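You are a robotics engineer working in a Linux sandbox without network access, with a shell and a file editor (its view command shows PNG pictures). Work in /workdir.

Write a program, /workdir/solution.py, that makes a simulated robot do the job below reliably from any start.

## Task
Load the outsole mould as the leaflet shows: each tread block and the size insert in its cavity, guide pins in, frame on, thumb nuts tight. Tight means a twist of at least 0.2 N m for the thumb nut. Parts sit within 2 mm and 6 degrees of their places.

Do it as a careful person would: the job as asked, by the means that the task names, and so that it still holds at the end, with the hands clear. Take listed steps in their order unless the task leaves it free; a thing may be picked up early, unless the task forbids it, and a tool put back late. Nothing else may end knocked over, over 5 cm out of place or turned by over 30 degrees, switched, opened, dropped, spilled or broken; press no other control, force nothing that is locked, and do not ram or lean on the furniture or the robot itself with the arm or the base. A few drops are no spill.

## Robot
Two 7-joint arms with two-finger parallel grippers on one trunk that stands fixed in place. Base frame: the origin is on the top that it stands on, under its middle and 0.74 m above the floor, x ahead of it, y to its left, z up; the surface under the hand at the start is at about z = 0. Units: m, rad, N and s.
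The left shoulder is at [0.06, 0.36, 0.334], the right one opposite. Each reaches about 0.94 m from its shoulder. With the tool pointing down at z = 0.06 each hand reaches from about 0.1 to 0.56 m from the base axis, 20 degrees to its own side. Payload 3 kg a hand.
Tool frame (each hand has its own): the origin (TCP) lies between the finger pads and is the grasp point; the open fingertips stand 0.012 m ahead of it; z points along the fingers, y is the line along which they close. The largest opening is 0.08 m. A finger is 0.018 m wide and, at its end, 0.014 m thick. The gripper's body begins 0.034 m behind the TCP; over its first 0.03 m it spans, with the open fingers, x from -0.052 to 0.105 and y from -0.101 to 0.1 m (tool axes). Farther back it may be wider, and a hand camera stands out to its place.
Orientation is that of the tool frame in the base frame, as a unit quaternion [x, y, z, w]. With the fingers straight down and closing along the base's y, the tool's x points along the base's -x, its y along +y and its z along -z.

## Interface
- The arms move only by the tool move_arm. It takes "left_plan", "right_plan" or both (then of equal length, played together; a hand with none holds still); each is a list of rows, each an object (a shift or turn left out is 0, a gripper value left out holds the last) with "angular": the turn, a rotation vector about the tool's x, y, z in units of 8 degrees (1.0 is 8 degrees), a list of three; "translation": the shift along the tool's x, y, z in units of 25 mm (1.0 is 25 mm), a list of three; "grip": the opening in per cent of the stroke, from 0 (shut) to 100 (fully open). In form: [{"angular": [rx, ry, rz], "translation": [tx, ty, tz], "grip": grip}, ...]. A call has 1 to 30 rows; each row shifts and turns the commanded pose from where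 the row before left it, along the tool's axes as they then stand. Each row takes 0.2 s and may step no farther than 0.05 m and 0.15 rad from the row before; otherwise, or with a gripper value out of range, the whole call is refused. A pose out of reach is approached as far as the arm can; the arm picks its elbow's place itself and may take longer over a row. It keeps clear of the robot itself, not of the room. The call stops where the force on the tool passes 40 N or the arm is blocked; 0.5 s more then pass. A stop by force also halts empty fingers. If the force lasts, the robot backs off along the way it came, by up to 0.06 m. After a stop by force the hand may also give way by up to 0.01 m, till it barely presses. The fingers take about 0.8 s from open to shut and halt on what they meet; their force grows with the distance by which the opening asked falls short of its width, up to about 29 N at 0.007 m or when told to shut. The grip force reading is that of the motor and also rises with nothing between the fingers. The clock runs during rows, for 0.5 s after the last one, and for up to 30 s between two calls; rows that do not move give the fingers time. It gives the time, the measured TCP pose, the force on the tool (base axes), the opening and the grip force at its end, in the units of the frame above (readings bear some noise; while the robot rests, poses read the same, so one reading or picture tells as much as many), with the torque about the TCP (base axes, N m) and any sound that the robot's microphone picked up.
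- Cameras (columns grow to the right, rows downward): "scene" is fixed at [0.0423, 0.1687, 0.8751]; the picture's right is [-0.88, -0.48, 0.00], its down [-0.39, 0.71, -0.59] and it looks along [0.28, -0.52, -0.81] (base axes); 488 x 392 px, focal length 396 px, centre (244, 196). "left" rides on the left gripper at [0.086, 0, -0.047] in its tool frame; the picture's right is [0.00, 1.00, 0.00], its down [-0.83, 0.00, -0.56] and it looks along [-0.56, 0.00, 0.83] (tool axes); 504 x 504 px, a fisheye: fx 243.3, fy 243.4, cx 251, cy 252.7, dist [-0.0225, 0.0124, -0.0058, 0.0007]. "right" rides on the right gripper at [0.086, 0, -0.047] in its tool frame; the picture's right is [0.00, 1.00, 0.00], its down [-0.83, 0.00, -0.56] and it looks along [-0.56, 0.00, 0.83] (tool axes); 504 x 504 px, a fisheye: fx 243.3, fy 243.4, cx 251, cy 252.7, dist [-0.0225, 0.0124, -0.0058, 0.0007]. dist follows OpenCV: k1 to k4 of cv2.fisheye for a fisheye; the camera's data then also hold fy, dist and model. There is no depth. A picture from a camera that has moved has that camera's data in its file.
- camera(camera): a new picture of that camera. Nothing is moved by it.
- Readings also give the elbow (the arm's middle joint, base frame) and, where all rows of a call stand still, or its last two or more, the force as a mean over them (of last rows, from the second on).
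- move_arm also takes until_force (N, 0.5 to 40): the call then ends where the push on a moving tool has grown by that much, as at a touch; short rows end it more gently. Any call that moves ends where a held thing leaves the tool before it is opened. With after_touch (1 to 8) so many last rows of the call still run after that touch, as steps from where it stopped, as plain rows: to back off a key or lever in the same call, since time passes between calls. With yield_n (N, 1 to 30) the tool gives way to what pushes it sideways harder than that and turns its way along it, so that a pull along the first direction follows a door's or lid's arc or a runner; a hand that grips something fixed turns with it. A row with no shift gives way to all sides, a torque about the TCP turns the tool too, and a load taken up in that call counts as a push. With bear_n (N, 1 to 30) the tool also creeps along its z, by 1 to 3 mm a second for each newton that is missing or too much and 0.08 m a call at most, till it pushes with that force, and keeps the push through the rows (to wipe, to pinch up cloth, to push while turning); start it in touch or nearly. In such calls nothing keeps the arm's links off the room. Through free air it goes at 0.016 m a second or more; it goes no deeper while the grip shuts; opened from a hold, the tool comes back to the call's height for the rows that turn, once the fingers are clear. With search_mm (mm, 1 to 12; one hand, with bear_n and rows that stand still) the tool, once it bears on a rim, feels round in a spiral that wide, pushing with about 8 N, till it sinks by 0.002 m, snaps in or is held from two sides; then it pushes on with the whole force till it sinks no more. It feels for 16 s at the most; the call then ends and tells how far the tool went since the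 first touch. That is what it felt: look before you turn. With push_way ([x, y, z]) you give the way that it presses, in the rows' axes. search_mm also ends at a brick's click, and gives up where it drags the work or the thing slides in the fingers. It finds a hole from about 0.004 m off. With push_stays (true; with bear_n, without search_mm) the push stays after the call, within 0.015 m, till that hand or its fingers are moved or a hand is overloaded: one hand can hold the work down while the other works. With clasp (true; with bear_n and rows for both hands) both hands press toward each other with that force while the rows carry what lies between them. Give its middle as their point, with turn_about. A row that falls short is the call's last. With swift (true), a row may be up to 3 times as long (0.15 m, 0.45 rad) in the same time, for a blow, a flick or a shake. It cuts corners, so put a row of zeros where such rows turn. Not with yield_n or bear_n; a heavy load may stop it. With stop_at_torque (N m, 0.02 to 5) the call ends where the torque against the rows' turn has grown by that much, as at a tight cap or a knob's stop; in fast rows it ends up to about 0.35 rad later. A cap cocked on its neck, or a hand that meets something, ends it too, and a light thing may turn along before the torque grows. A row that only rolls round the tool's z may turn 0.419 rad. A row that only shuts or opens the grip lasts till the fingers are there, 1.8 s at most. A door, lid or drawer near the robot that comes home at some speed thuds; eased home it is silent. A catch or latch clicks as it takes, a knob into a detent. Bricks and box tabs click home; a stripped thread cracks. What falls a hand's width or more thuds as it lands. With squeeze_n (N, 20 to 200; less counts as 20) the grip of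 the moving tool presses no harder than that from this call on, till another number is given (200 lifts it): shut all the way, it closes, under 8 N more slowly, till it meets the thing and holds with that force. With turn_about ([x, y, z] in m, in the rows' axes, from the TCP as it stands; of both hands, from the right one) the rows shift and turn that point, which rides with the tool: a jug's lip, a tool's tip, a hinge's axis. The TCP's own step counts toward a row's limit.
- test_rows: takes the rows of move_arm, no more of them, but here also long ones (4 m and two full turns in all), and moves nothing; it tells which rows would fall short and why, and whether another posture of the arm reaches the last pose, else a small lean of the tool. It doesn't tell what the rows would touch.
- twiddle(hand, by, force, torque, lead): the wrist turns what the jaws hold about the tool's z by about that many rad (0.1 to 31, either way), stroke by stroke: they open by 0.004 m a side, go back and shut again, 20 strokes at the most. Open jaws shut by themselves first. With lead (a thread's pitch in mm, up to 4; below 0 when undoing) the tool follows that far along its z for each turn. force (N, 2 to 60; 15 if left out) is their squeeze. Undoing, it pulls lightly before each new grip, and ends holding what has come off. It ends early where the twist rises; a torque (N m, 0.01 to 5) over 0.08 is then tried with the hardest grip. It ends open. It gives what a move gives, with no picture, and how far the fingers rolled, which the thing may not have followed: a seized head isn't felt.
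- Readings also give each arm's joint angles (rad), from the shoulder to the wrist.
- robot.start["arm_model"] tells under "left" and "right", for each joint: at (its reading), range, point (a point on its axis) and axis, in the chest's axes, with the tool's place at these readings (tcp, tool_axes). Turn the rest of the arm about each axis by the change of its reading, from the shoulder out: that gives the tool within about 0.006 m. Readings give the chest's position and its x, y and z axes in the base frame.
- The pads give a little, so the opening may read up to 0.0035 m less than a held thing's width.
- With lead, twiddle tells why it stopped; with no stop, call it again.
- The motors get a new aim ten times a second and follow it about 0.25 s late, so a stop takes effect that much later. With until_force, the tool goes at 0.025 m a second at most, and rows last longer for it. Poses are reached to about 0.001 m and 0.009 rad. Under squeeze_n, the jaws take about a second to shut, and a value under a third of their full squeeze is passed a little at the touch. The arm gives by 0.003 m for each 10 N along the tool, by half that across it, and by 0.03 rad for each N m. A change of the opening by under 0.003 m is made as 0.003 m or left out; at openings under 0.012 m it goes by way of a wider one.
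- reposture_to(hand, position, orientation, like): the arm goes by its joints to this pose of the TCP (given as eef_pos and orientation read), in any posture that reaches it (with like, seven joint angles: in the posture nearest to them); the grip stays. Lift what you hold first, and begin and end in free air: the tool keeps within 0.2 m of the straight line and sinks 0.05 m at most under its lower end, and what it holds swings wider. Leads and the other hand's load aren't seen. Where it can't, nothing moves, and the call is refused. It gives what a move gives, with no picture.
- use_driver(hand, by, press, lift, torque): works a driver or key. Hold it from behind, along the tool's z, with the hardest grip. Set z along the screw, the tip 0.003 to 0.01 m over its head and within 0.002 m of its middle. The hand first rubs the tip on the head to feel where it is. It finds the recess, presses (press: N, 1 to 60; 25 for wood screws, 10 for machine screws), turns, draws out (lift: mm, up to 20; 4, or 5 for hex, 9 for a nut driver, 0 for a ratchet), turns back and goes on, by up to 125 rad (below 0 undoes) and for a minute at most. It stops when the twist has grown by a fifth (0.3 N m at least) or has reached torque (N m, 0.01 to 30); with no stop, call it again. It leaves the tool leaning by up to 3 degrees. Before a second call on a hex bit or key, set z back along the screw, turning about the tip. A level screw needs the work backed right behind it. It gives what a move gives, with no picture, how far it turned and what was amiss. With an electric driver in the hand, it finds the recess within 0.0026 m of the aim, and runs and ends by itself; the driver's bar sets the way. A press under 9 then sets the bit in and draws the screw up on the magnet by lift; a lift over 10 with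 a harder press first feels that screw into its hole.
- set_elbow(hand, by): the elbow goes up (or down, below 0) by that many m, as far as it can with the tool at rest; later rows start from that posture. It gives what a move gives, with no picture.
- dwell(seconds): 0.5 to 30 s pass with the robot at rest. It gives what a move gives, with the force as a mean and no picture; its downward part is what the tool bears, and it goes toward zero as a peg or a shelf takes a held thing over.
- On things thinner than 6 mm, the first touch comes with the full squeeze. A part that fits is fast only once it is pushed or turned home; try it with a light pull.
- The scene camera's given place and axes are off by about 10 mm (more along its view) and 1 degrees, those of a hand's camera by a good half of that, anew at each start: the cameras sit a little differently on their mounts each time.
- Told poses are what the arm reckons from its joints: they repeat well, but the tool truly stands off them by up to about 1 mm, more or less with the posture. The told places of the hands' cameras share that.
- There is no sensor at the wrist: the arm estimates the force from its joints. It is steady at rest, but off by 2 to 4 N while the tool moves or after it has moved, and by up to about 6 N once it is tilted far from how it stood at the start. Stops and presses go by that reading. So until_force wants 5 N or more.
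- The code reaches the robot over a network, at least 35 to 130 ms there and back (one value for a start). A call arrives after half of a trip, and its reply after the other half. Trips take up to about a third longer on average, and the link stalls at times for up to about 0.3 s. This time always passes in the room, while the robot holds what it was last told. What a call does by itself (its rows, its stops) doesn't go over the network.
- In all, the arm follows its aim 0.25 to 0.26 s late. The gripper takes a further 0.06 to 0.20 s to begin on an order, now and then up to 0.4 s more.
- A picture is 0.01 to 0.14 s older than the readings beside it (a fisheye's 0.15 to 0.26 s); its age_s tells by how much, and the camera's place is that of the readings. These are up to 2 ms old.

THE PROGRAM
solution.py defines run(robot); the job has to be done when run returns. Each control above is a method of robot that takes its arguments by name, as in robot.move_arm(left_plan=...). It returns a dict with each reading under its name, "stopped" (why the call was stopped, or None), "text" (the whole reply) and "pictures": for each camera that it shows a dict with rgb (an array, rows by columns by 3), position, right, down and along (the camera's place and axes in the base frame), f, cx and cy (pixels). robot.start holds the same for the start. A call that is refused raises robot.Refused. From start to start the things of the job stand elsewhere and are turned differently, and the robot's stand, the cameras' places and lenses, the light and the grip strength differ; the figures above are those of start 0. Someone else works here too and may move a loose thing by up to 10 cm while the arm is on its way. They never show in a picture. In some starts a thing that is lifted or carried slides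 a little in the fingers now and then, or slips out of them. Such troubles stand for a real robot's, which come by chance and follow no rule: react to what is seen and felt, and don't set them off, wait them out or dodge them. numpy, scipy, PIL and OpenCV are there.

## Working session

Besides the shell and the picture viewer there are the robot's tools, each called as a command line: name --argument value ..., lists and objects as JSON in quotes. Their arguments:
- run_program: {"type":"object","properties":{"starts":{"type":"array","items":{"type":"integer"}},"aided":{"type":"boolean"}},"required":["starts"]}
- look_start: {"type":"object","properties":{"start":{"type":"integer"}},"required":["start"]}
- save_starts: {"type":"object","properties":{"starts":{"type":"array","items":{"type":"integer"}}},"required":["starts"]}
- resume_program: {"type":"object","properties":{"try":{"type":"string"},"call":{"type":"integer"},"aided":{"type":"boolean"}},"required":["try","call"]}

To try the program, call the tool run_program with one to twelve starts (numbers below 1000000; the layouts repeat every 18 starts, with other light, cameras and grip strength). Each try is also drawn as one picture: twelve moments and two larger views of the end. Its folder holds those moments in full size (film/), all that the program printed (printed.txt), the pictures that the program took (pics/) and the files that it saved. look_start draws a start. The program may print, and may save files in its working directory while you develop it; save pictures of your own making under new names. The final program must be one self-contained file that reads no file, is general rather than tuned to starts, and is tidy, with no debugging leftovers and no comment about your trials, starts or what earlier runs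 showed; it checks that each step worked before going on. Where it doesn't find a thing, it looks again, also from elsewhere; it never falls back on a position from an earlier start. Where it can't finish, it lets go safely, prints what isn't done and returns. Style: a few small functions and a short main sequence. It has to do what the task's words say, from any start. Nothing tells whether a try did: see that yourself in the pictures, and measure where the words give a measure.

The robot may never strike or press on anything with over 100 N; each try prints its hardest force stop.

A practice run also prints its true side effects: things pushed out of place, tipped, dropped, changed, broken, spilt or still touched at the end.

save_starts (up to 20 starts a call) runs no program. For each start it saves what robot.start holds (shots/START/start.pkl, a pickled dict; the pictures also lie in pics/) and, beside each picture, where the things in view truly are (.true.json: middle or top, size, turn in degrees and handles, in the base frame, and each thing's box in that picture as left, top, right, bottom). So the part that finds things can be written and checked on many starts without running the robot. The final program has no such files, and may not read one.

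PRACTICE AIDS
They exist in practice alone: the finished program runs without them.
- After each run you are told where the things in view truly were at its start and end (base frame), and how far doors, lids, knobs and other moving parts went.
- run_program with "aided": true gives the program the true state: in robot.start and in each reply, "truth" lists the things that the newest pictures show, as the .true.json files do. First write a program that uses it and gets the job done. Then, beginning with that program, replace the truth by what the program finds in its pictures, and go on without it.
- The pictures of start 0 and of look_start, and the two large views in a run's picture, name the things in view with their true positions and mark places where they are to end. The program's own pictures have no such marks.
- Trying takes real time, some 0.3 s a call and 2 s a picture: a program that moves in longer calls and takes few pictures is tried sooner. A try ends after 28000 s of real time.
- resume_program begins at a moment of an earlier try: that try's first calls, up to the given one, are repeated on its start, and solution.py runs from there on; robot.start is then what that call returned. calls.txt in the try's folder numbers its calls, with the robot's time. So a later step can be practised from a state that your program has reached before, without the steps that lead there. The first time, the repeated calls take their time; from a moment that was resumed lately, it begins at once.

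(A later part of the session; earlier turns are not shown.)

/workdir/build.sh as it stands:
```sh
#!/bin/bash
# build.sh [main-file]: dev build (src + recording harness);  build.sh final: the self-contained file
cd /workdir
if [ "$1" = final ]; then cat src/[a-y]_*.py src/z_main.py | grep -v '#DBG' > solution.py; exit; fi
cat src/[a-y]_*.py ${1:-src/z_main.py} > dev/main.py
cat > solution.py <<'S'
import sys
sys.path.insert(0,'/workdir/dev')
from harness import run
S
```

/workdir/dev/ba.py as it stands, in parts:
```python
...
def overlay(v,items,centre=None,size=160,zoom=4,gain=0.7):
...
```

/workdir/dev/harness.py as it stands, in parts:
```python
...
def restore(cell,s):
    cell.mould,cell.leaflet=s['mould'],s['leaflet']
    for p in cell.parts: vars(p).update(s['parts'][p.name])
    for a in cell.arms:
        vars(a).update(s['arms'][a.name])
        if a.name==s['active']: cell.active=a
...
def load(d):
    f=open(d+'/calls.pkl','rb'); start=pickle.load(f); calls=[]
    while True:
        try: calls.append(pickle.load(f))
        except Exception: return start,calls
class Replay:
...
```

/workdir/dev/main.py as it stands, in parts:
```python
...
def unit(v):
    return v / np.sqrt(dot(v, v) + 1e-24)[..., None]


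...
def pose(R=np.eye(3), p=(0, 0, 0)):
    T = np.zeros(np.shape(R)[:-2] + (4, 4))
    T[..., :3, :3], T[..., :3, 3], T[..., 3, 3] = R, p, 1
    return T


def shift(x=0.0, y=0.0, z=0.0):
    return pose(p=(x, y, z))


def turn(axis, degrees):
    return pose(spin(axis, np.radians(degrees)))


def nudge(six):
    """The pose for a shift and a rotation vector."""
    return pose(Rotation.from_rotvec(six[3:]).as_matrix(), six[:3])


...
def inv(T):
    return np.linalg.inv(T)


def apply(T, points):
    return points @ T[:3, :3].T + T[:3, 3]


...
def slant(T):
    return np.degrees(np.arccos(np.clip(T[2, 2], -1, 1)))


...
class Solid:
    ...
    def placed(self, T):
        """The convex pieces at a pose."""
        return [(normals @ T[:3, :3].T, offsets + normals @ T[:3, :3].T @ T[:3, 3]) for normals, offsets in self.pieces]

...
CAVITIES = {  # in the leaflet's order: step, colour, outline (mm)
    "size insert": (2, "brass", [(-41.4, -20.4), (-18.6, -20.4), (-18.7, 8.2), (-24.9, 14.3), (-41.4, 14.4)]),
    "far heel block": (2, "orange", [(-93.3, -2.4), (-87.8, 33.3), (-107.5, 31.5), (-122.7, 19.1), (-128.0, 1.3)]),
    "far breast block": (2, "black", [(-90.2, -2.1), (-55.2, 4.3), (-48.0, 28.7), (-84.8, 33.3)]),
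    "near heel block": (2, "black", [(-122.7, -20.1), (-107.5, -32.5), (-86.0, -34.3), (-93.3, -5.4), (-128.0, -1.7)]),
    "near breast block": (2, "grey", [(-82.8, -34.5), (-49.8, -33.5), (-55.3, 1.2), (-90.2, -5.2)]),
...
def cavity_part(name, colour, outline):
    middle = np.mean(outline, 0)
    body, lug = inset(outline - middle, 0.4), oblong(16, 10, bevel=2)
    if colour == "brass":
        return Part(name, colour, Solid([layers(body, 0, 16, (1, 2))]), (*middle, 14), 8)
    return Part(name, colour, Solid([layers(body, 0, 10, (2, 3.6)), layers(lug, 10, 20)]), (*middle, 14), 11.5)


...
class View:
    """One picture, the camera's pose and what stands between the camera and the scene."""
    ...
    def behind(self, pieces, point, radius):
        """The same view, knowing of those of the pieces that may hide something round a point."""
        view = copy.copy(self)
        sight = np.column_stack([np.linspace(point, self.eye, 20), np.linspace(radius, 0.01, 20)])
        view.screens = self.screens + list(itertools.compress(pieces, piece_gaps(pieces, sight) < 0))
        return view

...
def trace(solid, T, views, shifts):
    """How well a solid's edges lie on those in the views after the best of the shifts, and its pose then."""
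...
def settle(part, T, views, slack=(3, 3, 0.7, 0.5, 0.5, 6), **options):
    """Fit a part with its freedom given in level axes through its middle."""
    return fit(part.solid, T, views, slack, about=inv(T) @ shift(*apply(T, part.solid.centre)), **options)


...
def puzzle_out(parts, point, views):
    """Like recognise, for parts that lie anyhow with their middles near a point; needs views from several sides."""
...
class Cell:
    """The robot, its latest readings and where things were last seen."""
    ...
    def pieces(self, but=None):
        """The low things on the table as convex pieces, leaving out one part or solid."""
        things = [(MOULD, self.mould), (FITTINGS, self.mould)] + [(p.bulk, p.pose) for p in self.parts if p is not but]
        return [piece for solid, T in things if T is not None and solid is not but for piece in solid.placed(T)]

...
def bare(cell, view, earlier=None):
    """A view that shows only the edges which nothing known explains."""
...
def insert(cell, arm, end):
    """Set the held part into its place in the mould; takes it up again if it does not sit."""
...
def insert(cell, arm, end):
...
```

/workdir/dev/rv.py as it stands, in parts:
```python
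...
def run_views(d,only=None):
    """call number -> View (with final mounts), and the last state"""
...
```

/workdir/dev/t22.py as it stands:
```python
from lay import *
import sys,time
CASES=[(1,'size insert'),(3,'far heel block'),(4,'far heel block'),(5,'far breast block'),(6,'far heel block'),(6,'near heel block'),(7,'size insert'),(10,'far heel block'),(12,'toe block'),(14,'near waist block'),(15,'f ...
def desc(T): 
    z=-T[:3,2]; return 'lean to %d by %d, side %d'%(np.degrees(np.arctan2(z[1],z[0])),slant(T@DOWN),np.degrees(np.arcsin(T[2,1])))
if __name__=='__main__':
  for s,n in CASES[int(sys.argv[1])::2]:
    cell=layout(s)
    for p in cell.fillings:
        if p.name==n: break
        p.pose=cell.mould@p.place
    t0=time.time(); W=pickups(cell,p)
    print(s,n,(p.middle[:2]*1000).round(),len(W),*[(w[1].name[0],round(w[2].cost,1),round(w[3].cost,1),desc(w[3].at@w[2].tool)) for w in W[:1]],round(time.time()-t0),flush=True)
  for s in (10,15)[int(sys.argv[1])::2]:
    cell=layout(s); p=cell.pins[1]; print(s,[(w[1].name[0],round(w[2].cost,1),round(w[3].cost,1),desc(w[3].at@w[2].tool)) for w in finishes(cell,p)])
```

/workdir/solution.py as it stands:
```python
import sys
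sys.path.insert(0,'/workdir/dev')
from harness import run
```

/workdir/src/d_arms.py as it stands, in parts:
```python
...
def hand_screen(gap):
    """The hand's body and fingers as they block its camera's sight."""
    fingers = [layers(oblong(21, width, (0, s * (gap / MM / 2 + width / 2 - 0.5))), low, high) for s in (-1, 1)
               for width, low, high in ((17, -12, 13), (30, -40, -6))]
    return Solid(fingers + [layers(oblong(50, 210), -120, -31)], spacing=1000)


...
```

```bash
cd /workdir && python dev/drops.py 028 | cut -c1-330; cat dev/rv.py dev/at.py; cat dev/harness.py
```

```text
== 028_start20
size insert       51: R (moved) R D DROP(frame 77) R173>99 (miss) (reach) (reach) D (moved) D (moved) D (moved) FAILED
far breast block  214: D DROP(table 223) D (miss) D (miss) R D
near breast block 271: D DROP(table 281) R176>107 D
near ball block   364: D DROP(table 384) R125>50 D
far front block   434: D DROP(table 444) R108>95 D
toe block         549: D DROP(frame 559) D
heel guide pin    579: D DROP(frame 591) (reach) (reach) (reach) (reach) (reach) (reach) (reach) (reach) FAILED
end               834:
== 028_start25
size insert       55: R1>0 D DROP(frame 75) R88>40 D
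far breast block  117: D DROP(table 127) R90>53 R90>62 D
near breast block 193: D DROP(table 205) R129>54 (moved) (unseen) (unseen) FAILED
near ball block   386: D DROP(frame 395) D
far front block   450: R D DROP(mould 471) R127>45 (moved) (unseen) (unseen) FAILED
toe block         747: D DROP(table 757) R[far thumb nut]2>0 (reach) (reach) (reach) (reach) (reach) (reach) (reach) FAILED
heel guide pin    924: D DROP(table 933) R91>90 (moved) R91>91 (moved) R91>90 (moved) R91>90 (moved) R91>90 (unseen) R87>0 (moved) R87>0 (moved) FAILED
end               1275:
== 028_start27
size insert       52: D DROP(frame 62) R (moved) R (moved) R (moved) R (moved) R (moved) R (room) R (moved) R (moved) FAILED
far breast block  99: D DROP(frame 110) R125>73 R90>45 D
near breast block 178: D DROP(frame 189) (unseen) (unseen) FAILED
near ball block   523: D DROP(mould 532) R145>65 (moved) R127>59 (moved) R108>63 (moved) (unseen) R72>28 (moved) R125>86 (moved) R124>79 (moved) R124>85 (moved) FAILED
far front block   946: D DROP(table 953) (unseen) R125>43 R108>99 (moved) R127>61 (moved) R126>60 (moved) R88>41 (miss) R125>60 (moved) R71>55 (moved) FAILED
toe block         1764: R D DROP(mould 1788) D
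heel guide pin    1808: D DROP(table 1819) (reach) R68>0 (moved) R68>0 D (moved) R54>0 (moved) R18>0 (moved) R54>0 (moved) R54>0 (moved) FAILED
end               1945:
== 028_start31
size insert       55: D DROP(table 63) R17>0 D (moved) D (moved) R179>104 R90>30 D
far breast block  157: D DROP(mould 166) R179>108 R131>71 D
near breast block 283: D DROP(table 294) R127>45 (moved) (unseen) (reach) (reach) (reach) (reach) (reach) R126>100 (moved) FAILED
near ball block   922: D DROP(table 930) R109>34 (moved) R91>6 (moved) R89>63 (moved) R90>15 (moved) R89>14 (moved) R107>25 (moved) R128>88 (moved) R108>23 (moved) FAILED
far front block   1517: D DROP(table 1524) (reach) R90>5 (moved) R72>0 (moved) R138>56 (moved) R128>53 (moved) (reach) (reach) (reach) FAILED
toe block         1730: (unseen) D DROP(mould 1852) R18>0 D
heel guide pin    1891: D DROP(mould 1902) R92>90 R90>90 R88>0 D
end               2046:
== 028_start34
size insert       48: D DROP(frame 58) D1>0
far breast block  111: R D DROP(table 138) (unseen) (unseen) FAILED
near breast block 318: D DROP(frame 328) (unseen) (unseen) FAILED
near ball block   578: D DROP(mould 588) (unseen) (unseen) FAILED
far front block   808: D (moved) D (moved) D (moved) D (moved) D (moved) D (moved) D (moved) D (moved) D (moved) FAILED
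toe block         845: D DROP(frame 852) R67>33 (miss) R[far thumb nut] SLIP(964) (it slipped out of the right hand) (reach) (reach) (reach) (reach) (reach) (reach) FAILED
heel guide pin    1186: D DROP(table 1197) R77>0 (moved) (reach) (reach) (reach) (reach) (unseen) (unseen) FAILED
end               1505:
== 028_start35
size insert       48: D DROP(table 57) R90>90 R90>15 D
far breast block  117: D DROP(table 127) D (miss) D
near breast block 157: R D DROP(table 182) R130>45 (moved) R133>48 D
near ball block   231: R D DROP(table 257) R[far heel block] (reach) (reach) (reach) (reach) (reach) (reach) FAILED
far front block   401: D DROP(table 409) R179>96 R88>6 D
toe block         500: D DROP(frame 509) R (moved) R (moved) D7>0 (moved) D
heel guide pin    628: D DROP(table 640) (reach) (reach) (reach) (reach) R53>0 (moved) R52>0 (moved) R53>0 (moved) R53>0 (moved) FAILED
end               782:
from ba import *
import harness
def run_views(d,only=None):
    """call number -> View (with final mounts), and the last state"""
    d='/workdir/runs/'+d; st,calls=harness.load(d); states=pickle.load(open(d+'/states.pkl','rb')); s=states[min(states)]
    r=harness.Replay.__new__(harness.Replay); r.start,r.calls,r.n,r.upto,r.truth,r.clock=st,calls,0,10**9,None,0
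    cell=Cell(r); harness.restore(cell,s); views={}
    for i,(n,k,o) in enumerate(calls,1):
        if isinstance(o,str): continue
        if n=='camera' and k['camera']!='scene':
            if only is not None and i not in only: continue
            arm=cell.arms[k['camera']=='right']; r.n=i-1; views[i]=arm.look(); views[i].arm=arm; views[i].truth=o.get('truth')
        else: cell.readings.update(o)
    return cell,views,states
from sv import *
import harness,pickle,time
from t22 import desc
def cell_at(run,n,upto=None):
    """the cell as it stood at checkpoint n of a run (readings up to call `upto`)"""
    d='/workdir/runs/'+run; r=harness.Replay(d); states=pickle.load(open(d+'/states.pkl','rb'))
    cell=Cell(r); harness.restore(cell,states[n])
    for c in r.calls[:upto or n]:
        if c[0]!='camera' and isinstance(c[2],dict): cell.readings.update(c[2])
    if upto:
        for a in cell.arms: a.aim=a.tool
    cell.P={p.name:p for p in cell.parts}
    return cell
import pickle,time,shutil,traceback,sys
import numpy as np
class Rec:
    def __init__(s,robot):
        s._r=robot; s.start=robot.start; s.Refused=robot.Refused; s._f=open('calls.pkl','wb'); pickle.dump(robot.start,s._f); s.n=0; s.real=0; s.states={}; s.dir='.'; s.truth=robot.start.get('truth'); s.clock=0
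    def __getattr__(s,name):
        def f(**kw):
            t=time.time(); s.n+=1
            try: o=getattr(s._r,name)(**kw)
            except s.Refused as e:
                pickle.dump((name,kw,str(e)),s._f); print('   REFUSED',s.n,name,e); raise
            finally: s.real+=time.time()-t
            pickle.dump((name,kw,dict(o)),s._f); s._f.flush()
            if 'truth' in o: s.truth=o['truth']
            s.clock=o.get('clock',s.clock)
            return o
        return f
def state_of(cell):
    return dict(overview=[(v.again.func.__self__.name,v.again.args[0],v.n) for v in cell.overview],mould=cell.mould,leaflet=cell.leaflet,active=cell.active.name,parts={p.name:{k:v for k,v in vars(p).items() if k in('pose','done','last')} for p in cell.parts},
                arms={a.name:dict(mount=a.mount,aim=a.aim) for a in cell.arms})
def restore(cell,s):
    cell.mould,cell.leaflet=s['mould'],s['leaflet']
    for p in cell.parts: vars(p).update(s['parts'][p.name])
    for a in cell.arms:
        vars(a).update(s['arms'][a.name])
        if a.name==s['active']: cell.active=a
def restore_overview(cell,s,calls,main):
    import functools
    for name,q,n in s.get('overview',[]):
        arm=cell.arms[name=='right']; v=main.View(calls[n-1][2]['pictures'][name],arm.mount); v.n=n; v.again=functools.partial(arm.look_from,q); cell.overview.append(v)
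def checkpoint(rec,cell):
    rec.states[rec.n]=state_of(cell); pickle.dump(rec.states,open(rec.dir+'/states.pkl','wb'))
def resumed(robot,r,main):
    d,n=open('/workdir/dev/resume.txt').read().split()[:2]; n=int(n); d='/workdir/runs/'+d
    st,calls=load(d); now=dict(robot.start); r.start=st; r._f.seek(0); r._f.truncate(); pickle.dump(st,r._f)
    for c in calls[:n]: pickle.dump(c,r._f)
    r.n=n; cell=main.Cell(r)
    for c in calls[:n]:
        if c[0]!='camera' and isinstance(c[2],dict): cell.readings.update(c[2])
    cell.readings.update(now); old=pickle.load(open(d+'/states.pkl','rb')); r.states={k:v for k,v in old.items() if k<=n}; restore(cell,old[n]); restore_overview(cell,old[n],calls,main); main.carry_on(cell)
def run(robot):
    shutil.copy('/workdir/dev/main.py','main_used.py')
    import main
    np.set_printoptions(precision=2,suppress=True,linewidth=200)
    r=Rec(robot); t=time.time(); main.REC=r
    out=sys.stdout; sys.stdout=open('log.txt','w',buffering=1)
    try: main.run(r) if robot.start.get('clock',1)==0 else resumed(robot,r,main)
    except Exception: traceback.print_exc(file=sys.stdout)
    finally:
        sys.stdout.close(); sys.stdout=out
        print(''.join(open('log.txt').readlines()[-2:])[-300:],'real %.0f s, in calls %.0f s'%(time.time()-t,r.real))
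class Refused(Exception): pass
class Done(BaseException): pass
def load(d):
    f=open(d+'/calls.pkl','rb'); start=pickle.load(f); calls=[]
    while True:
        try: calls.append(pickle.load(f))
        except Exception: return start,calls
class Replay:
    Refused=Refused
    def __init__(s,d,upto=10**9): s.start,s.calls=load(d); s.n=0; s.states={}; s.dir=d; s.upto=upto; s.truth=s.start.get('truth'); s.clock=0
    def __getattr__(s,name):
        def f(**kw):
            if s.n>=min(len(s.calls),s.upto): raise Done()
            nm,k,o=s.calls[s.n]; s.n+=1
            if nm!=name: print('replay diverged at',s.n,nm,name); raise Done()
            if isinstance(o,str): raise Refused(o)
            s.truth=o.get('truth',s.truth); s.clock=o.get('clock',s.clock); return o
        return f
```

```bash
cd /workdir && cat dev/ba.py | head -30; cat dev/sv.py | head -30; cat dev/pic.py; python - <<'E'
import sys; sys.path.insert(0,'dev')
import harness
st,calls=harness.load('runs/028_start25')
for i in (206,207,208,209,210):
    n,k,o=calls[i-1]; print(i,n,k if n=='camera' else '')
    if n=='camera': 
        for t in o['truth'][:20]: print('   ',t)
        break
E
ls dev | tr '\n' ' '; ls runs | tr '\n' ' '; du -sh runs; df -h /workdir | tail -1
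```

```text
import sys; sys.path.insert(0,'/workdir/dev')
import pickle, main, numpy as np, cv2
from main import *
from scipy.spatial import cKDTree
from cam import save, tile
np.set_printoptions(precision=2,suppress=True,linewidth=200)
def revive(v):
    v.rgb=v.rgb.astype(np.float32); v.light=(v.rgb/255)**main.GAMMA
    v.slope=np.stack(np.gradient(cv2.GaussianBlur(np.log(v.rgb+12),(0,0),1.0),axis=(1,0)),-1); return v
def overlay(v,items,centre=None,size=160,zoom=4,gain=0.7):
    c=v.project(centre) if centre is not None else np.array([252,252.])
    o=np.round(c-size/2).astype(int)
    im=cv2.warpAffine(np.clip(v.rgb,0,255).astype(np.uint8),np.array([[zoom,0,(-o[0]+.5)*zoom-.5],[0,zoom,(-o[1]+.5)*zoom-.5]],float),(int(size*zoom),int(size*zoom)),flags=cv2.INTER_CUBIC)
    im=(255*(im/255.)**gain).astype(np.uint8)
    for k,(solid,T) in enumerate(items):
        for p in v.edges(solid,T)[1]:
            cv2.circle(im,tuple(np.round(((p-o+.5)*zoom-.5)*16).astype(int)),14,[(0,255,0),(255,0,255),(0,255,255)][k%3],-1,shift=4)
    return im
def adjust(build,x0,sig,views,reaches=(3,2,1.5,1.5),vs=(0.5,0.15),bias=True,minw=0,verbose=True):
    """build(x)->list per view of [(solid,T)] or a single list; x in mm/deg. per-view pose corrections; edge bias toward dark"""
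    x0=np.array(x0,float); sig=np.array(sig,float)*np.ones(len(x0)); x=x0.copy(); N=len(views); E=np.zeros((N,6)); b=0.0
    base=[v.pose.copy() for v in views]; vsig=np.repeat([vs[0]*MM,np.radians(vs[1])],3); free=np.flatnonzero(sig)
    def world(x):
        items=build(x); return items
    for reach in reaches:
        items=world(x); pert=[world(x+1e-4*np.eye(len(x))[k]) for k in free]; rows=[]
        for i,v in enumerate(views):
            v.pose=base[i]@nudge(E[i])
            for j,(solid,T) in enumerate(items):
                if hasattr(v,'only') and j not in v.only: continue
from ba import *
import harness
def survey_data(s):
    d=pickle.load(open(f'/workdir/runs/009_start{s}/survey.pkl','rb'))
    vs=[revive(v) for v in d['views'] if v is not None]
    for v in vs: v.screens=hand_screen(.08).placed(v.tool)
    return vs,d['mould']
def truths(s):
    import truth
    out={(t['name'],tuple(t['centre'])):t for t in truth.things(s)}
    import glob,json
    for f in glob.glob(f'/workdir/runs/009_start{s}/pics/*.true.json'):
        for t in json.load(open(f))['things']: out[(t['name'],tuple(t['centre']))]=t
    st,calls=harness.load(f'/workdir/runs/009_start{s}')
    for c in calls:
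        if isinstance(c[2],dict):
            for t in c[2].get('truth',[]) or []:
                if isinstance(t,dict): out[(t['name'],tuple(t['centre']))]=t
    return list(out.values())
STARTS=[0,1,2,4,5,6,8,11,12,14,16,17]
import sys; sys.path.insert(0,'/workdir/dev')
import harness,numpy as np,cv2,os
from cam import *
d=sys.argv[1]; st,calls=harness.load('/workdir/runs/'+d); ims=[]
for a in sys.argv[2:]:
    a=a.split(':'); im=list(calls[int(a[0])-1][2]['pictures'].values())[0]['rgb']
    if len(a)>1:
        x,y,s=map(int,a[1].split(',')); im=cv2.resize(im[max(y-s//2,0):y+s//2,max(x-s//2,0):x+s//2],(504,504),interpolation=cv2.INTER_CUBIC)
    ims.append((255*(im/255.)**0.8).astype(np.uint8))
if os.path.exists('/workdir/v/a.png'): os.remove('/workdir/v/a.png')
save('a',tile([ims[i:i+3] for i in range(0,len(ims),3)]))
206 move_arm 
207 move_arm 
208 reposture_to 
209 camera {'camera': 'left'}
    {'name': 'orange tread block', 'centre': [0.515, -0.381, 0.01], 'size': [0.028, 0.064, 0.02], 'yaw': 149.0, 'tilt': 0, 'foot_top_z': [0.0, 0.02]}
    {'name': 'black tread block', 'centre': [0.364, -0.346, 0.01], 'size': [0.037, 0.042, 0.02], 'yaw': 133.0, 'tilt': 0, 'foot_top_z': [0.0, 0.02]}
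    {'name': 'grey tread block', 'centre': [0.228, -0.333, 0.01], 'size': [0.034, 0.047, 0.02], 'yaw': -101.0, 'tilt': 0, 'foot_top_z': [0.0, 0.02]}
    {'name': 'grey tread block', 'centre': [0.053, -0.133, 0.01], 'size': [0.037, 0.05, 0.02], 'yaw': 60.0, 'tilt': 0, 'foot_top_z': [0.0, 0.02]}
    {'name': 'black tread block', 'centre': [0.305, 0.236, 0.01], 'size': [0.041, 0.047, 0.02], 'yaw': -86.0, 'tilt': 0, 'foot_top_z': [0.0, 0.02]}
    {'name': 'black tread block', 'centre': [0.227, 0.165, 0.01], 'size': [0.043, 0.048, 0.02], 'yaw': -150.0, 'tilt': 0, 'foot_top_z': [0.0, 0.02]}
    {'name': 'orange tread block', 'centre': [0.131, 0.225, 0.01], 'size': [0.041, 0.042, 0.02], 'yaw': -114.0, 'tilt': 0, 'foot_top_z': [0.0, 0.02]}
    {'name': 'grey tread block', 'centre': [0.396, 0.003, 0.01], 'size': [0.039, 0.035, 0.02], 'yaw': 82.0, 'tilt': 134, 'foot_top_z': [-0.012, 0.032]}
    {'name': 'black tread block', 'centre': [0.261, 0.019, 0.024], 'size': [0.041, 0.034, 0.02], 'yaw': -90.0, 'tilt': 0, 'foot_top_z': [0.014, 0.034]}
    {'name': 'black tread block', 'centre': [0.394, 0.271, 0.01], 'size': [0.041, 0.031, 0.02], 'yaw': -60.0, 'tilt': 0, 'foot_top_z': [0.0, 0.02]}
    {'name': 'orange tread block', 'centre': [0.292, -0.267, 0.01], 'size': [0.039, 0.035, 0.02], 'yaw': 163.0, 'tilt': 0, 'foot_top_z': [0.0, 0.02]}
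    {'name': 'brass size insert', 'centre': [0.242, -0.02, 0.022], 'size': [0.022, 0.034, 0.016], 'yaw': -90.0, 'tilt': 0, 'foot_top_z': [0.014, 0.03]}
    {'name': 'blue mould frame', 'centre': [0.413, -0.05, 0.016], 'size': [0.31, 0.14, 0.008], 'yaw': -92.0, 'tilt': 0, 'foot_top_z': [0.012, 0.02]}
    {'name': 'guide pin', 'centre': [0.468, 0.242, 0.027], 'size': [0.01, 0.01, 0.045], 'yaw': 90.0, 'tilt': 0, 'foot_top_z': [0.004, 0.049]}
    {'name': 'guide pin', 'centre': [0.468, -0.342, 0.027], 'size': [0.01, 0.01, 0.045], 'yaw': 90.0, 'tilt': 0, 'foot_top_z': [0.004, 0.049]}
    {'name': 'thumb nut', 'centre': [0.388, 0.154, 0.009], 'size': [0.027, 0.027, 0.018], 'yaw': 173.0, 'tilt': 0, 'foot_top_z': [0.0, 0.018]}
__pycache__ at.py ba.py basic.py calls.py cam.py cands.pkl drop_tail.py drops.py e1.py e2.py e3.py e4.py e5.py e6.py e7.py e8.py e9.py ed.py fake.py fitm.py g15.pkl harness.py kin.py lay.py m_drag.py m_drop.py m_frame.py m_measure.py m_nut.py m_nut2.py m_oracle.py m_oracle2.py m_oracle3.py m_ref.py m_side.py m_survey.py main.py mkdrop.sh mould0.pkl mould1.pkl mould2.pkl pic.py plot.py prof.py rep.pkl rep2.pkl replay.py resume.txt runs rv.py sv.py swings.pkl t1.py t10.py t11.py t12.py t13.py t14.py t15.py t16.py t17.py t18.py t19.py t2.py t20.py t21.py t22.py t23.py t24.py t25.py t26.py t3.py t30.py t31.py t32.py t33.py t34.py t35.py t36.py t37.py t38.py t39.py t4.py t40.py t41.py t42.py t43.py t44.py t45.py t46.py t47.py t48.py t49.py t5.py t50.py t51.py t52.py t53.py t54.py t55.py t56.py t57.py t58.py t59.py t6.py t7.py t8.py t9.py things.pkl truth.py 002_start3 003_start3 004_start3 005_start0 006_start3 007_start0 007_start3 008_start3 009_start0 009_start1 009_start11 009_start12 009_start14 009_start16 009_start17 009_start2 009_start4 009_start5 009_start6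 009_start8 010_start3 011_start3 012_start3 012_start5 013_start3 013_start7 014_start3 015_start3 016_start3 017_start3 018_start3 019_start0 019_start1 019_start11 019_start12 019_start2 019_start5 019_start6 019_start8 020_start11 020_start15 020_start3 020_start4 020_start6 020_start8 021_start6 022_start15 023_start3 024_start6 025_start6 026_start11 026_start12 026_start15 026_start3 026_start5 026_start6 027_start12 028_start20 028_start25 028_start27 028_start31 028_start34 028_start35 6.8G	runs
/dev/vda        252G  8.3G   73G  11% /
```

```bash
cd /workdir && ./build.sh && cat > dev/mkbench.py <<'E'
from rv import *
import glob,os
cases=[]
def ident(cell,t):
    col={'orange':'orange','black':'black','grey':'grey','brass':'brass'}.get(t['name'].split()[0])
    if t['name']=='guide pin': return cell.pins[0].name
    if t['name']=='thumb nut': return cell.nuts[0].name
    if col is None or 'tread' not in t['name'] and 'insert' not in t['name']: return None
    c=[p for p in cell.fillings if p.colour==col]
    return min(c,key=lambda p:abs(np.ptp(p.solid.corners,0)-t['size']).sum()).name
for d in sorted(glob.glob('/workdir/runs/0[12][0689]_*')):
    run=os.path.basename(d)
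    if run<'019': continue
    try: cell,views,states=run_views(run)
    except Exception as e: print(run,e); continue
    st,calls=harness.load(d)
    groups={}
    for i,v in views.items():
        for t in v.truth or []:
            if not isinstance(t,dict): continue
            name=ident(cell,t)
            if not name: continue
            c=np.array(t['centre']); ray=c-v.eye; dist=np.linalg.norm(ray)
            odd=t['tilt']>10 
            if odd and 0.12<dist<0.2 and unit(ray)@v.pose[:3,2]>np.cos(np.radians(32)):
                groups.setdefault((name,tuple(t['centre']),t['tilt'],t['yaw']),[]).append(i)
    for key,ns in groups.items():
        used=0
        while len(ns)>=3 and used<2:
            tri=ns[:3]
            rays=[unit(np.array(key[1])-views[n].eye) for n in tri]
            if tri[2]-tri[0]<=14 and max(rays[0]@rays[1],rays[0]@rays[2],rays[1]@rays[2])<0.93:
                s=max([k for k in states if k<=tri[0]],default=min(states))
                cases.append(dict(run=run,name=key[0],centre=np.array(key[1]),tilt=key[2],yaw=key[3],ns=tri,state=states[s],
                   pics=[(list(calls[n-1][2]['pictures'].values())[0],views[n].arm.mount,views[n].screens,views[n].tool) for n in tri],truth=[views[n].truth for n in tri]))
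                ns=ns[3:]; used+=1
            else: ns=ns[1:]
    print(run,len(cases),flush=True); del views,calls
pickle.dump(cases,open('/workdir/dev/bench.pkl','wb'))
for i,c in enumerate(cases): print(i,c['run'],c['name'],c['ns'][0],((inv(c['state']['mould'])@[*c['centre'],1])[:3]*1000).round(),c['tilt'])
E
cd dev && cat > rv_patch.py <<'E'
E
rm rv_patch.py; OMP_NUM_THREADS=1 timeout 550 python mkbench.py 2>&1 | tail -130
```

```text
019_start0 0
019_start1 0
019_start11 0
019_start12 2
019_start2 2
019_start5 2
019_start6 2
019_start8 2
020_start11 2
020_start15 2
020_start3 2
020_start4 3
020_start6 3
020_start8 3
026_start11 4
026_start12 5
026_start15 5
026_start3 5
026_start5 7
026_start6 7
028_start20 18
```

```bash
cd /workdir/dev && cat > mkbench.py <<'E'
from ba import *
import harness,glob,os
cases=[]
P=[cavity_part(n,c,o) for n,(_,c,o) in CAVITIES.items()]
def ident(t):
    col={'orange':'orange','black':'black','grey':'grey','brass':'brass'}.get(t['name'].split()[0])
    if t['name']=='guide pin': return 'heel guide pin'
    if t['name']=='thumb nut': return 'far thumb nut'
    if col is None or 'tread' not in t['name'] and 'insert' not in t['name']: return None
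    return min([p for p in P if p.colour==col],key=lambda p:abs(np.ptp(p.solid.corners,0)-t['size']).sum()).name
for d in sorted(glob.glob('/workdir/runs/0[12][0689]_*')):
    run=os.path.basename(d)
    if run<'019' or not os.path.exists(d+'/states.pkl'): continue
    st,calls=harness.load(d); states=pickle.load(open(d+'/states.pkl','rb')); s0=states[min(states)]
    r=harness.Replay.__new__(harness.Replay); r.start,r.calls,r.n,r.upto,r.truth,r.clock=st,calls,0,10**9,None,0
    cell=Cell(r); harness.restore(cell,s0); groups={}; info={}
    for i,(n,k,o) in enumerate(calls,1):
        if isinstance(o,str): continue
        if n!='camera': cell.readings.update(o); continue
        arm=cell.arms[k['camera']=='right']; p=o['pictures'][k['camera']]
        told=pose(Rotation.from_matrix(np.column_stack([p['right'],p['down'],p['along']])).as_matrix(),p['position']); T=told@arm.mount
        info[i]=dict(pic=p,mount=arm.mount,gap=arm.gap,tool=told@inv(arm.lens),truth=[t for t in o.get('truth') or [] if isinstance(t,dict)],eye=T[:3,3])
        for t in info[i]['truth']:
            name=ident(t); ray=np.array(t['centre'])-T[:3,3]
            if name and t['tilt']>10 and 0.12<np.linalg.norm(ray)<0.2 and unit(ray)@T[:3,2]>np.cos(np.radians(32)):
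                groups.setdefault((name,tuple(t['centre']),t['tilt'],t['yaw']),[]).append(i)
    for key,ns in groups.items():
        used=0
        while len(ns)>=3 and used<2:
            tri=ns[:3]; rays=[unit(np.array(key[1])-info[n]['eye']) for n in tri]
            if tri[2]-tri[0]<=14 and max(rays[0]@rays[1],rays[0]@rays[2],rays[1]@rays[2])<0.93:
                s=max([k for k in states if k<=tri[0]],default=min(states))
                cases.append(dict(run=run,name=key[0],centre=np.array(key[1]),tilt=key[2],yaw=key[3],ns=tri,state=states[s],views=[info[n] for n in tri],start={k:v for k,v in st.items()}))
                ns=ns[3:]; used+=1
            else: ns=ns[1:]
    del calls,info,r,cell
pickle.dump(cases,open('/workdir/dev/bench.pkl','wb'))
print(' | '.join('%d %s %s %s %d'%(i,c['run'][1:3]+'/'+c['run'][9:],c['name'][:9],((inv(c['state']['mould'])@[*c['centre'],1])[:3]*1000).round().astype(int).tolist(),c['tilt']) for i,c in enumerate(cases)))
E
OMP_NUM_THREADS=1 timeout 570 python mkbench.py 2>&1 | tail -30; ls -la bench.pkl
```

```text
0 19/12 near brea [-311, 80, 11] 136 | 1 19/12 heel guid [132, 34, 33] 90 | 2 20/4 far thumb [-63, 177, 13] 90 | 3 26/11 far thumb [-105, -18, 27] 89 | 4 26/12 far thumb [84, -24, 27] 90 | 5 26/5 far thumb [-232, 31, 12] 66 | 6 26/5 far thumb [-230, 26, 13] 90 | 7 28/20 far thumb [-107, 173, 13] 90 | 8 28/20 far thumb [-107, 173, 13] 90 | 9 28/20 size inse [-50, 169, 8] 180 | 10 28/20 size inse [-50, 169, 8] 180 | 11 28/20 near ball [246, 48, 12] 125 | 12 28/20 far front [191, 126, 11] 152 | 13 28/20 far front [191, 126, 11] 152 | 14 28/20 heel guid [-127, 181, 25] 90 | 15 28/20 heel guid [-127, 181, 25] 90 | 16 28/20 far thumb [-106, 173, 13] 90 | 17 28/20 far thumb [-106, 173, 13] 90 | 18 28/25 size inse [-37, 147, 11]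 90 | 19 28/25 far breas [-287, -50, 15] 90 | 20 28/25 far breas [-144, -147, 15] 90 | 21 28/25 near brea [-52, 151, 10] 134 | 22 28/25 near brea [-52, 151, 10] 134 | 23 28/25 toe block [-170, 103, 13] 90 | 24 28/25 toe block [-170, 103, 13] 90 | 25 28/25 heel guid [7, -137, 5] 90 | 26 28/25 heel guid [7, -137, 5] 90 | 27 28/25 heel guid [-211, 61, 5] 90 | 28 28/25 heel guid [-211, 61, 5] 90 | 29 28/27 far breas [15, 192, 10] 126 | 30 28/27 far breas [-299, -8, 13] 90 | 31 28/27 near ball [192, 193, 17] 47 | 32 28/27 near ball [192, 193, 17] 47 | 33 28/27 far front [41, -24, 29] 89 | 34 28/27 far front [41, -24, 29] 89 | 35 28/27 near brea [209, -20, 10] 134 | 36 28/27 near brea [209, -20, 10] 134 | 37 28/27 heel guid [-80, -26, 23] 103 | 38 28/27 heel guid [-80, -26, 23] 103 | 39 28/27 heel guid [-118, -175, 5] 90 | 40 28/31 size inse [53, 22, 22] 180 | 41 28/31 size inse [30, -118, 8] 180 | 42 28/31 size inse [30, -118, 8] 180 | 43 28/31 size inse [-217, -87, 11] 90 | 44 28/31 far breas [-50, -160, 10] 180 | 45 28/31 far breas [-50, -160, 10] 180 | 46 28/31 far breas [-193, -71, 11] 131 | 47 28/31 near brea [44, 137, 14] 90 | 48 28/31 near brea [44, 137, 14] 90 | 49 28/31 near ball [-45, 95, 26] 62 | 50 28/31 near ball [-45, 95, 26] 62 | 51 28/31 far front [-7, 22, 32] 22 | 52 28/31 far front [-7, 22, 32] 22 | 53 28/31 toe block [-11, 42, 42] 18 | 54 28/31 heel guid [37, -179, 5] 90 | 55 28/31 heel guid [-150, -150, 5] 90 | 56 28/31 heel guid [-150, -150, 5] 90 | 57 28/31 heel guid [-211, -90, 5] 90 | 58 28/31 heel guid [-211, -90, 5] 90 | 59 28/34 far thumb [28, 94, 13] 90 | 60 28/34 far thumb [28, 94, 13] 90 | 61 28/34 far breas [240, 186, 10] 177 | 62 28/34 far breas [240, 186, 10] 177 | 63 28/34 toe block [63, 155, 15] 58 | 64 28/34 toe block [63, 155, 15] 58 | 65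 28/34 toe block [64, 165, 13] 90 | 66 28/34 toe block [64, 165, 13] 90 | 67 28/34 far thumb [28, 93, 13] 90 | 68 28/34 far thumb [28, 93, 13] 90 | 69 28/34 heel guid [-143, 39, 25] 90 | 70 28/34 heel guid [-143, 39, 25] 90 | 71 28/35 size inse [-218, 171, 11] 90 | 72 28/35 size inse [-245, 125, 11] 90 | 73 28/35 near brea [-243, -33, 10] 134 | 74 28/35 near ball [179, 190, 9] 158 | 75 28/35 near ball [179, 190, 9] 158 | 76 28/35 far front [285, 32, 10] 180 | 77 28/35 far front [300, -88, 13] 90 | 78 28/35 heel guid [-296, 93, 5] 90 | 79 28/35 heel guid [-296, 93, 5] 90
-rw-r--r-- 1 agent agent 200072675 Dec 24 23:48 bench.pkl
```

```bash
cd /workdir/dev && cat > bench.py <<'E'
from ba import *
import harness,time,os
CASES=pickle.load(open('/workdir/dev/bench.pkl','rb'))
def setup(c):
    r=harness.Replay.__new__(harness.Replay); r.start,r.calls,r.n,r.upto,r.truth,r.clock=c['start'],[],0,10**9,None,0
    main.REC=r
    cell=Cell(r); harness.restore(cell,c['state']); part=next(p for p in cell.parts if p.name==c['name']); part.pose=None; part.done=False
    for p in cell.parts:
        if p.pose is not None and p is not cell.frame and np.linalg.norm(p.middle-c['centre'])<0.012: p.pose=None
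    views=[]
    for i in c['views']:
        v=View(i['pic'],i['mount']); v.tool=i['tool']; v.screens=hand_screen(i['gap']).placed(v.tool); views.append(v)
    return cell,part,views
def right(c,part,T):
    d=np.linalg.norm(apply(T,part.solid.centre)-c['centre'])*1000; t=abs(slant(T)-c['tilt'])
    if part.colour=='steel': t=min(t,abs(180-slant(T)-c['tilt']))
    return d<3 and t<9,d,t
def sheet(ids,name='a',size=90,zoom=2):
    ims=[]
    for i in ids:
        c=CASES[i]; cell,part,views=setup(c)
        row=[overlay(v,[],c['centre'],size,zoom) for v in views]; cv2.putText(row[0],str(i),(2,14),0,.55,(0,255,0),2); ims.append(np.hstack(row))
    ims+=[0*ims[0]]*(-len(ims)%3)
    im=np.vstack([np.hstack(ims[k:k+3]) for k in range(0,len(ims),3)])
    cv2.imwrite(f'/workdir/v/{name}.png',im[...,::-1])
E
OMP_NUM_THREADS=1 python -c "
from bench import *
sheet([0,1,12,14,21,23,25,29,31,33,35,37,47,49,51,53,61,63,69,74,78])"
```

```text
(no output)
```

View /workdir/v/a.png

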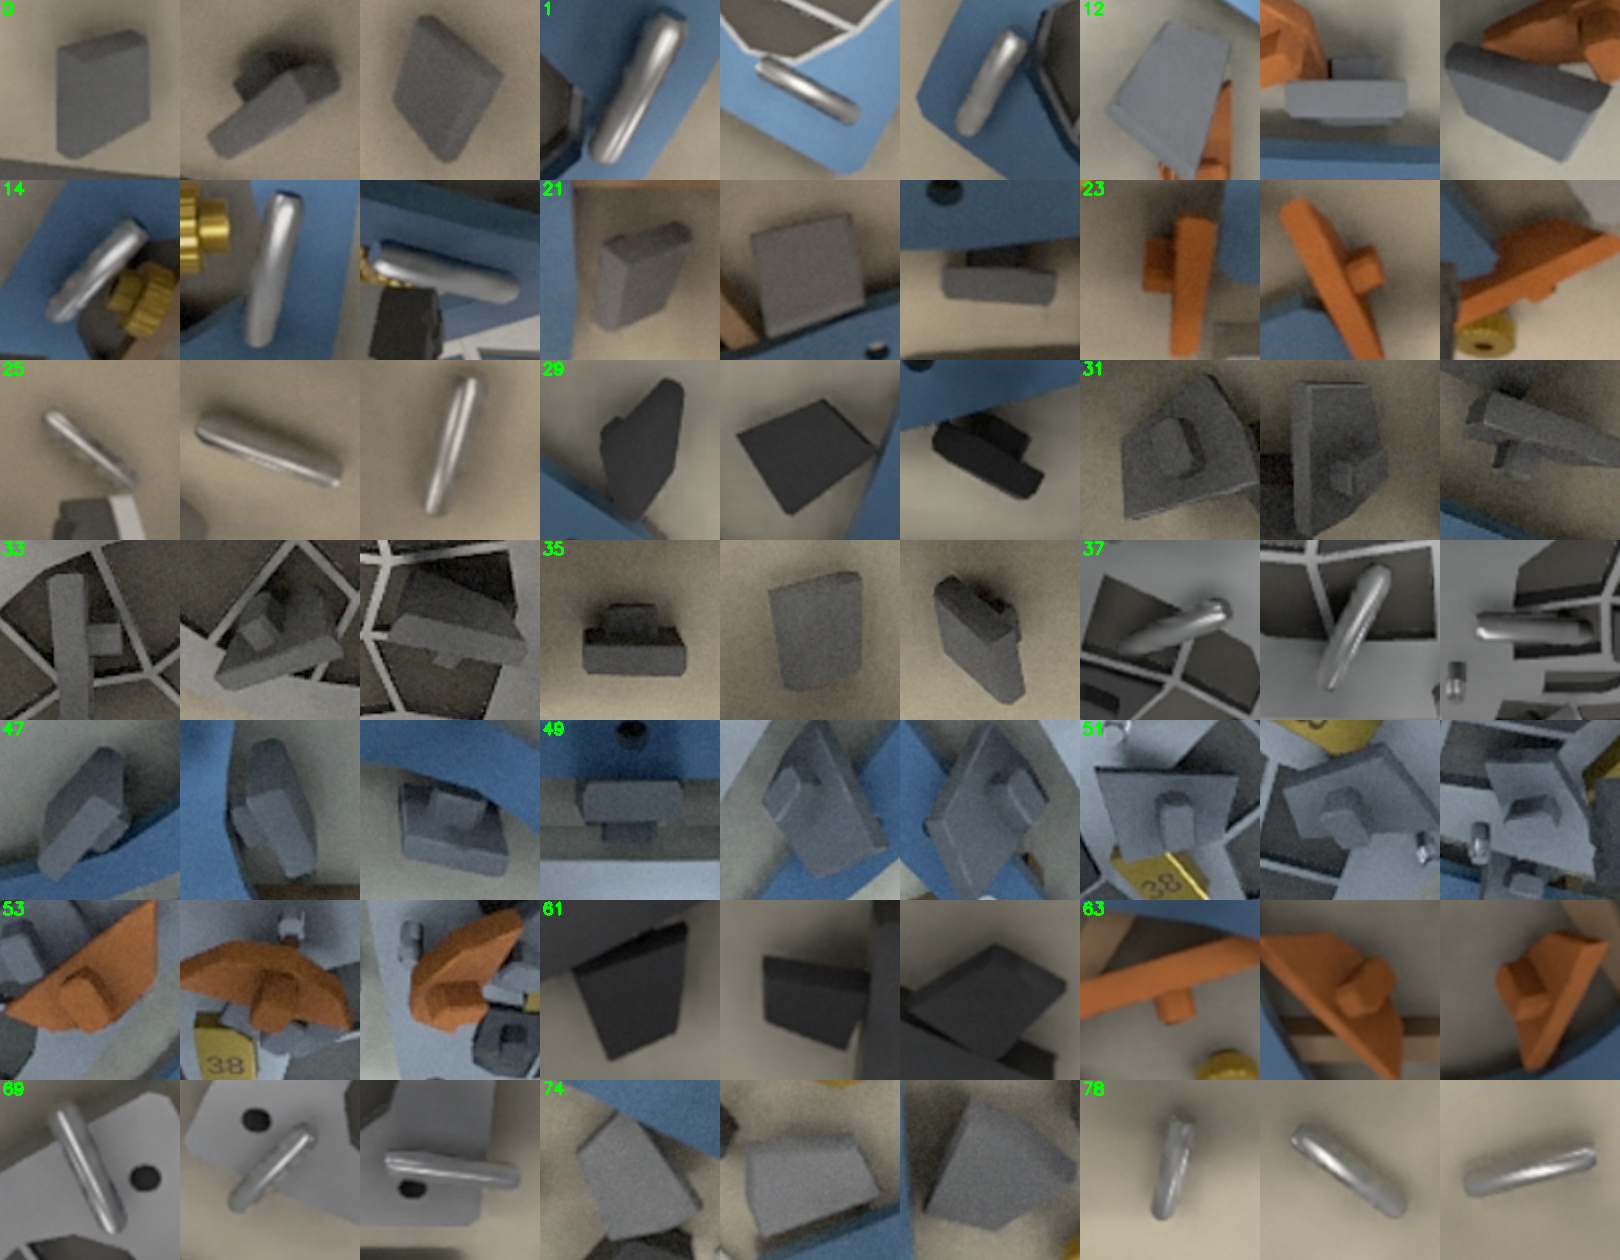

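```bash
cd /workdir/dev && cat > b1.py <<'E'
from bench import *
import sys
from scipy.ndimage import gaussian_filter
def soft(view,size):
    v=copy.copy(view)
    if size>1:
        r=np.array([cv2.GaussianBlur(cv2.dilate(x,np.ones((size,size))),(0,0),size/4) for x in view.ridges]); v.ridges=r
    return v
def ball(radius,step):
    g=np.array(list(itertools.product(np.arange(-radius,radius+.1,step),repeat=3))); return g[np.linalg.norm(g,axis=1)<radius*1.1]*MM
def search(parts,point,views,cfg):
    leans = [turn(Z, yaw) @ turn(Y, lean) for lean in range(0, 181, 18)
             for yaw in np.linspace(0, 360, int(20 * np.sin(np.radians(lean))) + 1, endpoint=False)]
    guesses=[(0,shift(*point) @ lean @ turn(Z, yaw) @ shift(*-part.solid.centre),part) for part in parts for lean in leans for yaw in range(0, 360, 360 if part.round else 20)]
    for size,radius,step,keep,wobble in cfg:
        vs=[soft(v,size) for v in views]; shifts=ball(radius,step)
        guesses=sorted([(*trace(part.solid,T,vs,shifts),part) for _,T,part in guesses],key=lambda g:-g[0])[:keep]
        if wobble: guesses=[(0,T@shift(*part.solid.centre)@nudge(np.append([0,0,0],w*np.radians(wobble)))@shift(*-part.solid.centre),part) for _,T,part in guesses for w in WOB]
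    return sorted(((*settle(part, T, views, (3,3,3,10,10,10),reaches=(5,4,2.5,1.5))[::-1], part) for _, T, part in guesses), key=lambda f: -f[0])
WOB=np.vstack([[0,0,0],np.eye(3),-np.eye(3),np.array(list(itertools.product((-.7,.7),repeat=3)))])
if __name__=='__main__':
    cfg=eval(sys.argv[1]); ids=eval(sys.argv[2]); ok=0; t0=time.time(); out={}
    for i in ids:
        c=CASES[i]; cell,part,views=setup(c); rng=np.random.default_rng(i)
        point=c['centre']+unit(rng.normal(size=3))*10*MM
        near=[bare(cell,v).behind(cell.pieces(),point,0.03) for v in views]
        res=search([part],point,near,cfg) if cfg else puzzle_out([part],point,near)
        s,T,_=res[0]; r=right(c,part,T); ok+=r[0]; wrong=max([f[0] for f in res if not right(c,part,f[1])[0]],default=0)
        out[i]=(s,T,r[0])
        print('%d%s%.2f/%.2f'%(i,'+' if r[0] else '-(%.0f,%.0f)'%r[1:],s,wrong),end='  ',flush=True)
    print('\nok',ok,'of',len(ids),'%.1f s each'%((time.time()-t0)/len(ids)))
    pickle.dump(out,open('/tmp/b1_%d.pkl'%ids[0],'wb'))
E
export OMP_NUM_THREADS=1; (timeout 560 python b1.py "((5,12,4,50,10),(3,3,1.5,10,0))" "list(range(0,80,2))" > /tmp/o1 2>&1 &); timeout 560 python b1.py "((5,12,4,50,10),(3,3,1.5,10,0))" "list(range(1,80,2))"; sleep 15; cat /tmp/o1
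```

```text
1+0.63/0.50  3+0.63/0.50  5+0.68/0.00  7+0.66/0.00  9+0.69/0.00  11+0.78/0.00  13+0.73/0.00  15+0.66/0.00  17+0.57/0.46  19+0.82/0.00  21+0.61/0.00  23+0.73/0.52  25-(4,1)0.56/0.56  27+0.43/0.42  29+0.75/0.00  31+0.71/0.00  33+0.78/0.00  35+0.77/0.50  37-(3,0)0.59/0.59  39+0.57/0.44  41+0.78/0.00  43+0.83/0.00  45+0.84/0.00  47+0.74/0.58  49+0.68/0.40  51+0.68/0.38  53+0.70/0.00  55-(4,2)0.45/0.45  57+0.51/0.48  59+0.57/0.00  61+0.72/0.00  63+0.70/0.00  65+0.61/0.39  67-(5,62)0.42/0.42  69+0.45/0.41  71+0.74/0.00  73+0.78/0.54  75+0.57/0.00  77+0.69/0.00  79-(7,12)0.44/0.44  
ok 35 of 40 13.6 s each
0+0.66/0.00  2+0.64/0.00  4+0.62/0.46  6+0.73/0.00  8+0.61/0.00  10+0.79/0.00  12+0.63/0.39  14+0.64/0.45  16+0.55/0.53  18+0.65/0.00  20+0.82/0.00  22+0.60/0.39  24+0.74/0.69  26-(5,1)0.55/0.55  28-(6,0)0.39/0.39  30+0.66/0.47  32+0.76/0.00  34+0.68/0.53  36+0.81/0.54  38-(6,2)0.67/0.67  40-(5,62)0.53/0.53  42+0.79/0.62  44+0.85/0.00  46+0.84/0.00  48+0.73/0.55  50+0.70/0.47  52+0.74/0.00  54+0.55/0.48  56+0.52/0.47  58-(4,12)0.50/0.50  60+0.65/0.00  62+0.62/0.00  64+0.75/0.00  66+0.75/0.37  68+0.49/0.43  70-(9,7)0.58/0.58  72+0.81/0.00  74+0.68/0.38  76+0.60/0.00  78-(4,12)0.44/0.44  
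ok 33 of 40 13.2 s each
```

```bash
cd /workdir/dev && cat > b2.py <<'E'
from bench import *
out={**pickle.load(open('/tmp/b1_0.pkl','rb')),**pickle.load(open('/tmp/b1_1.pkl','rb'))}
rows=[]
for i in (25,28,55,58,70,79,38,69):
    c=CASES[i]; cell,part,views=setup(c)
    T=shift(*c['centre'])@turn(Z,c['yaw'])@turn(X,90)@shift(*-part.solid.centre)
    F=out[i][1]; F0=shift(*c['centre']-apply(F,part.solid.centre))@F
    rows.append(np.hstack([overlay(v,[(part.solid,F0)],c['centre'],88,3) for v in views]))
im=np.vstack([np.hstack(rows[k:k+2]) for k in range(0,8,2)]); cv2.imwrite('/workdir/v/a.png',im[...,::-1])
E
OMP_NUM_THREADS=1 python b2.py
```

```text
(no output)
```

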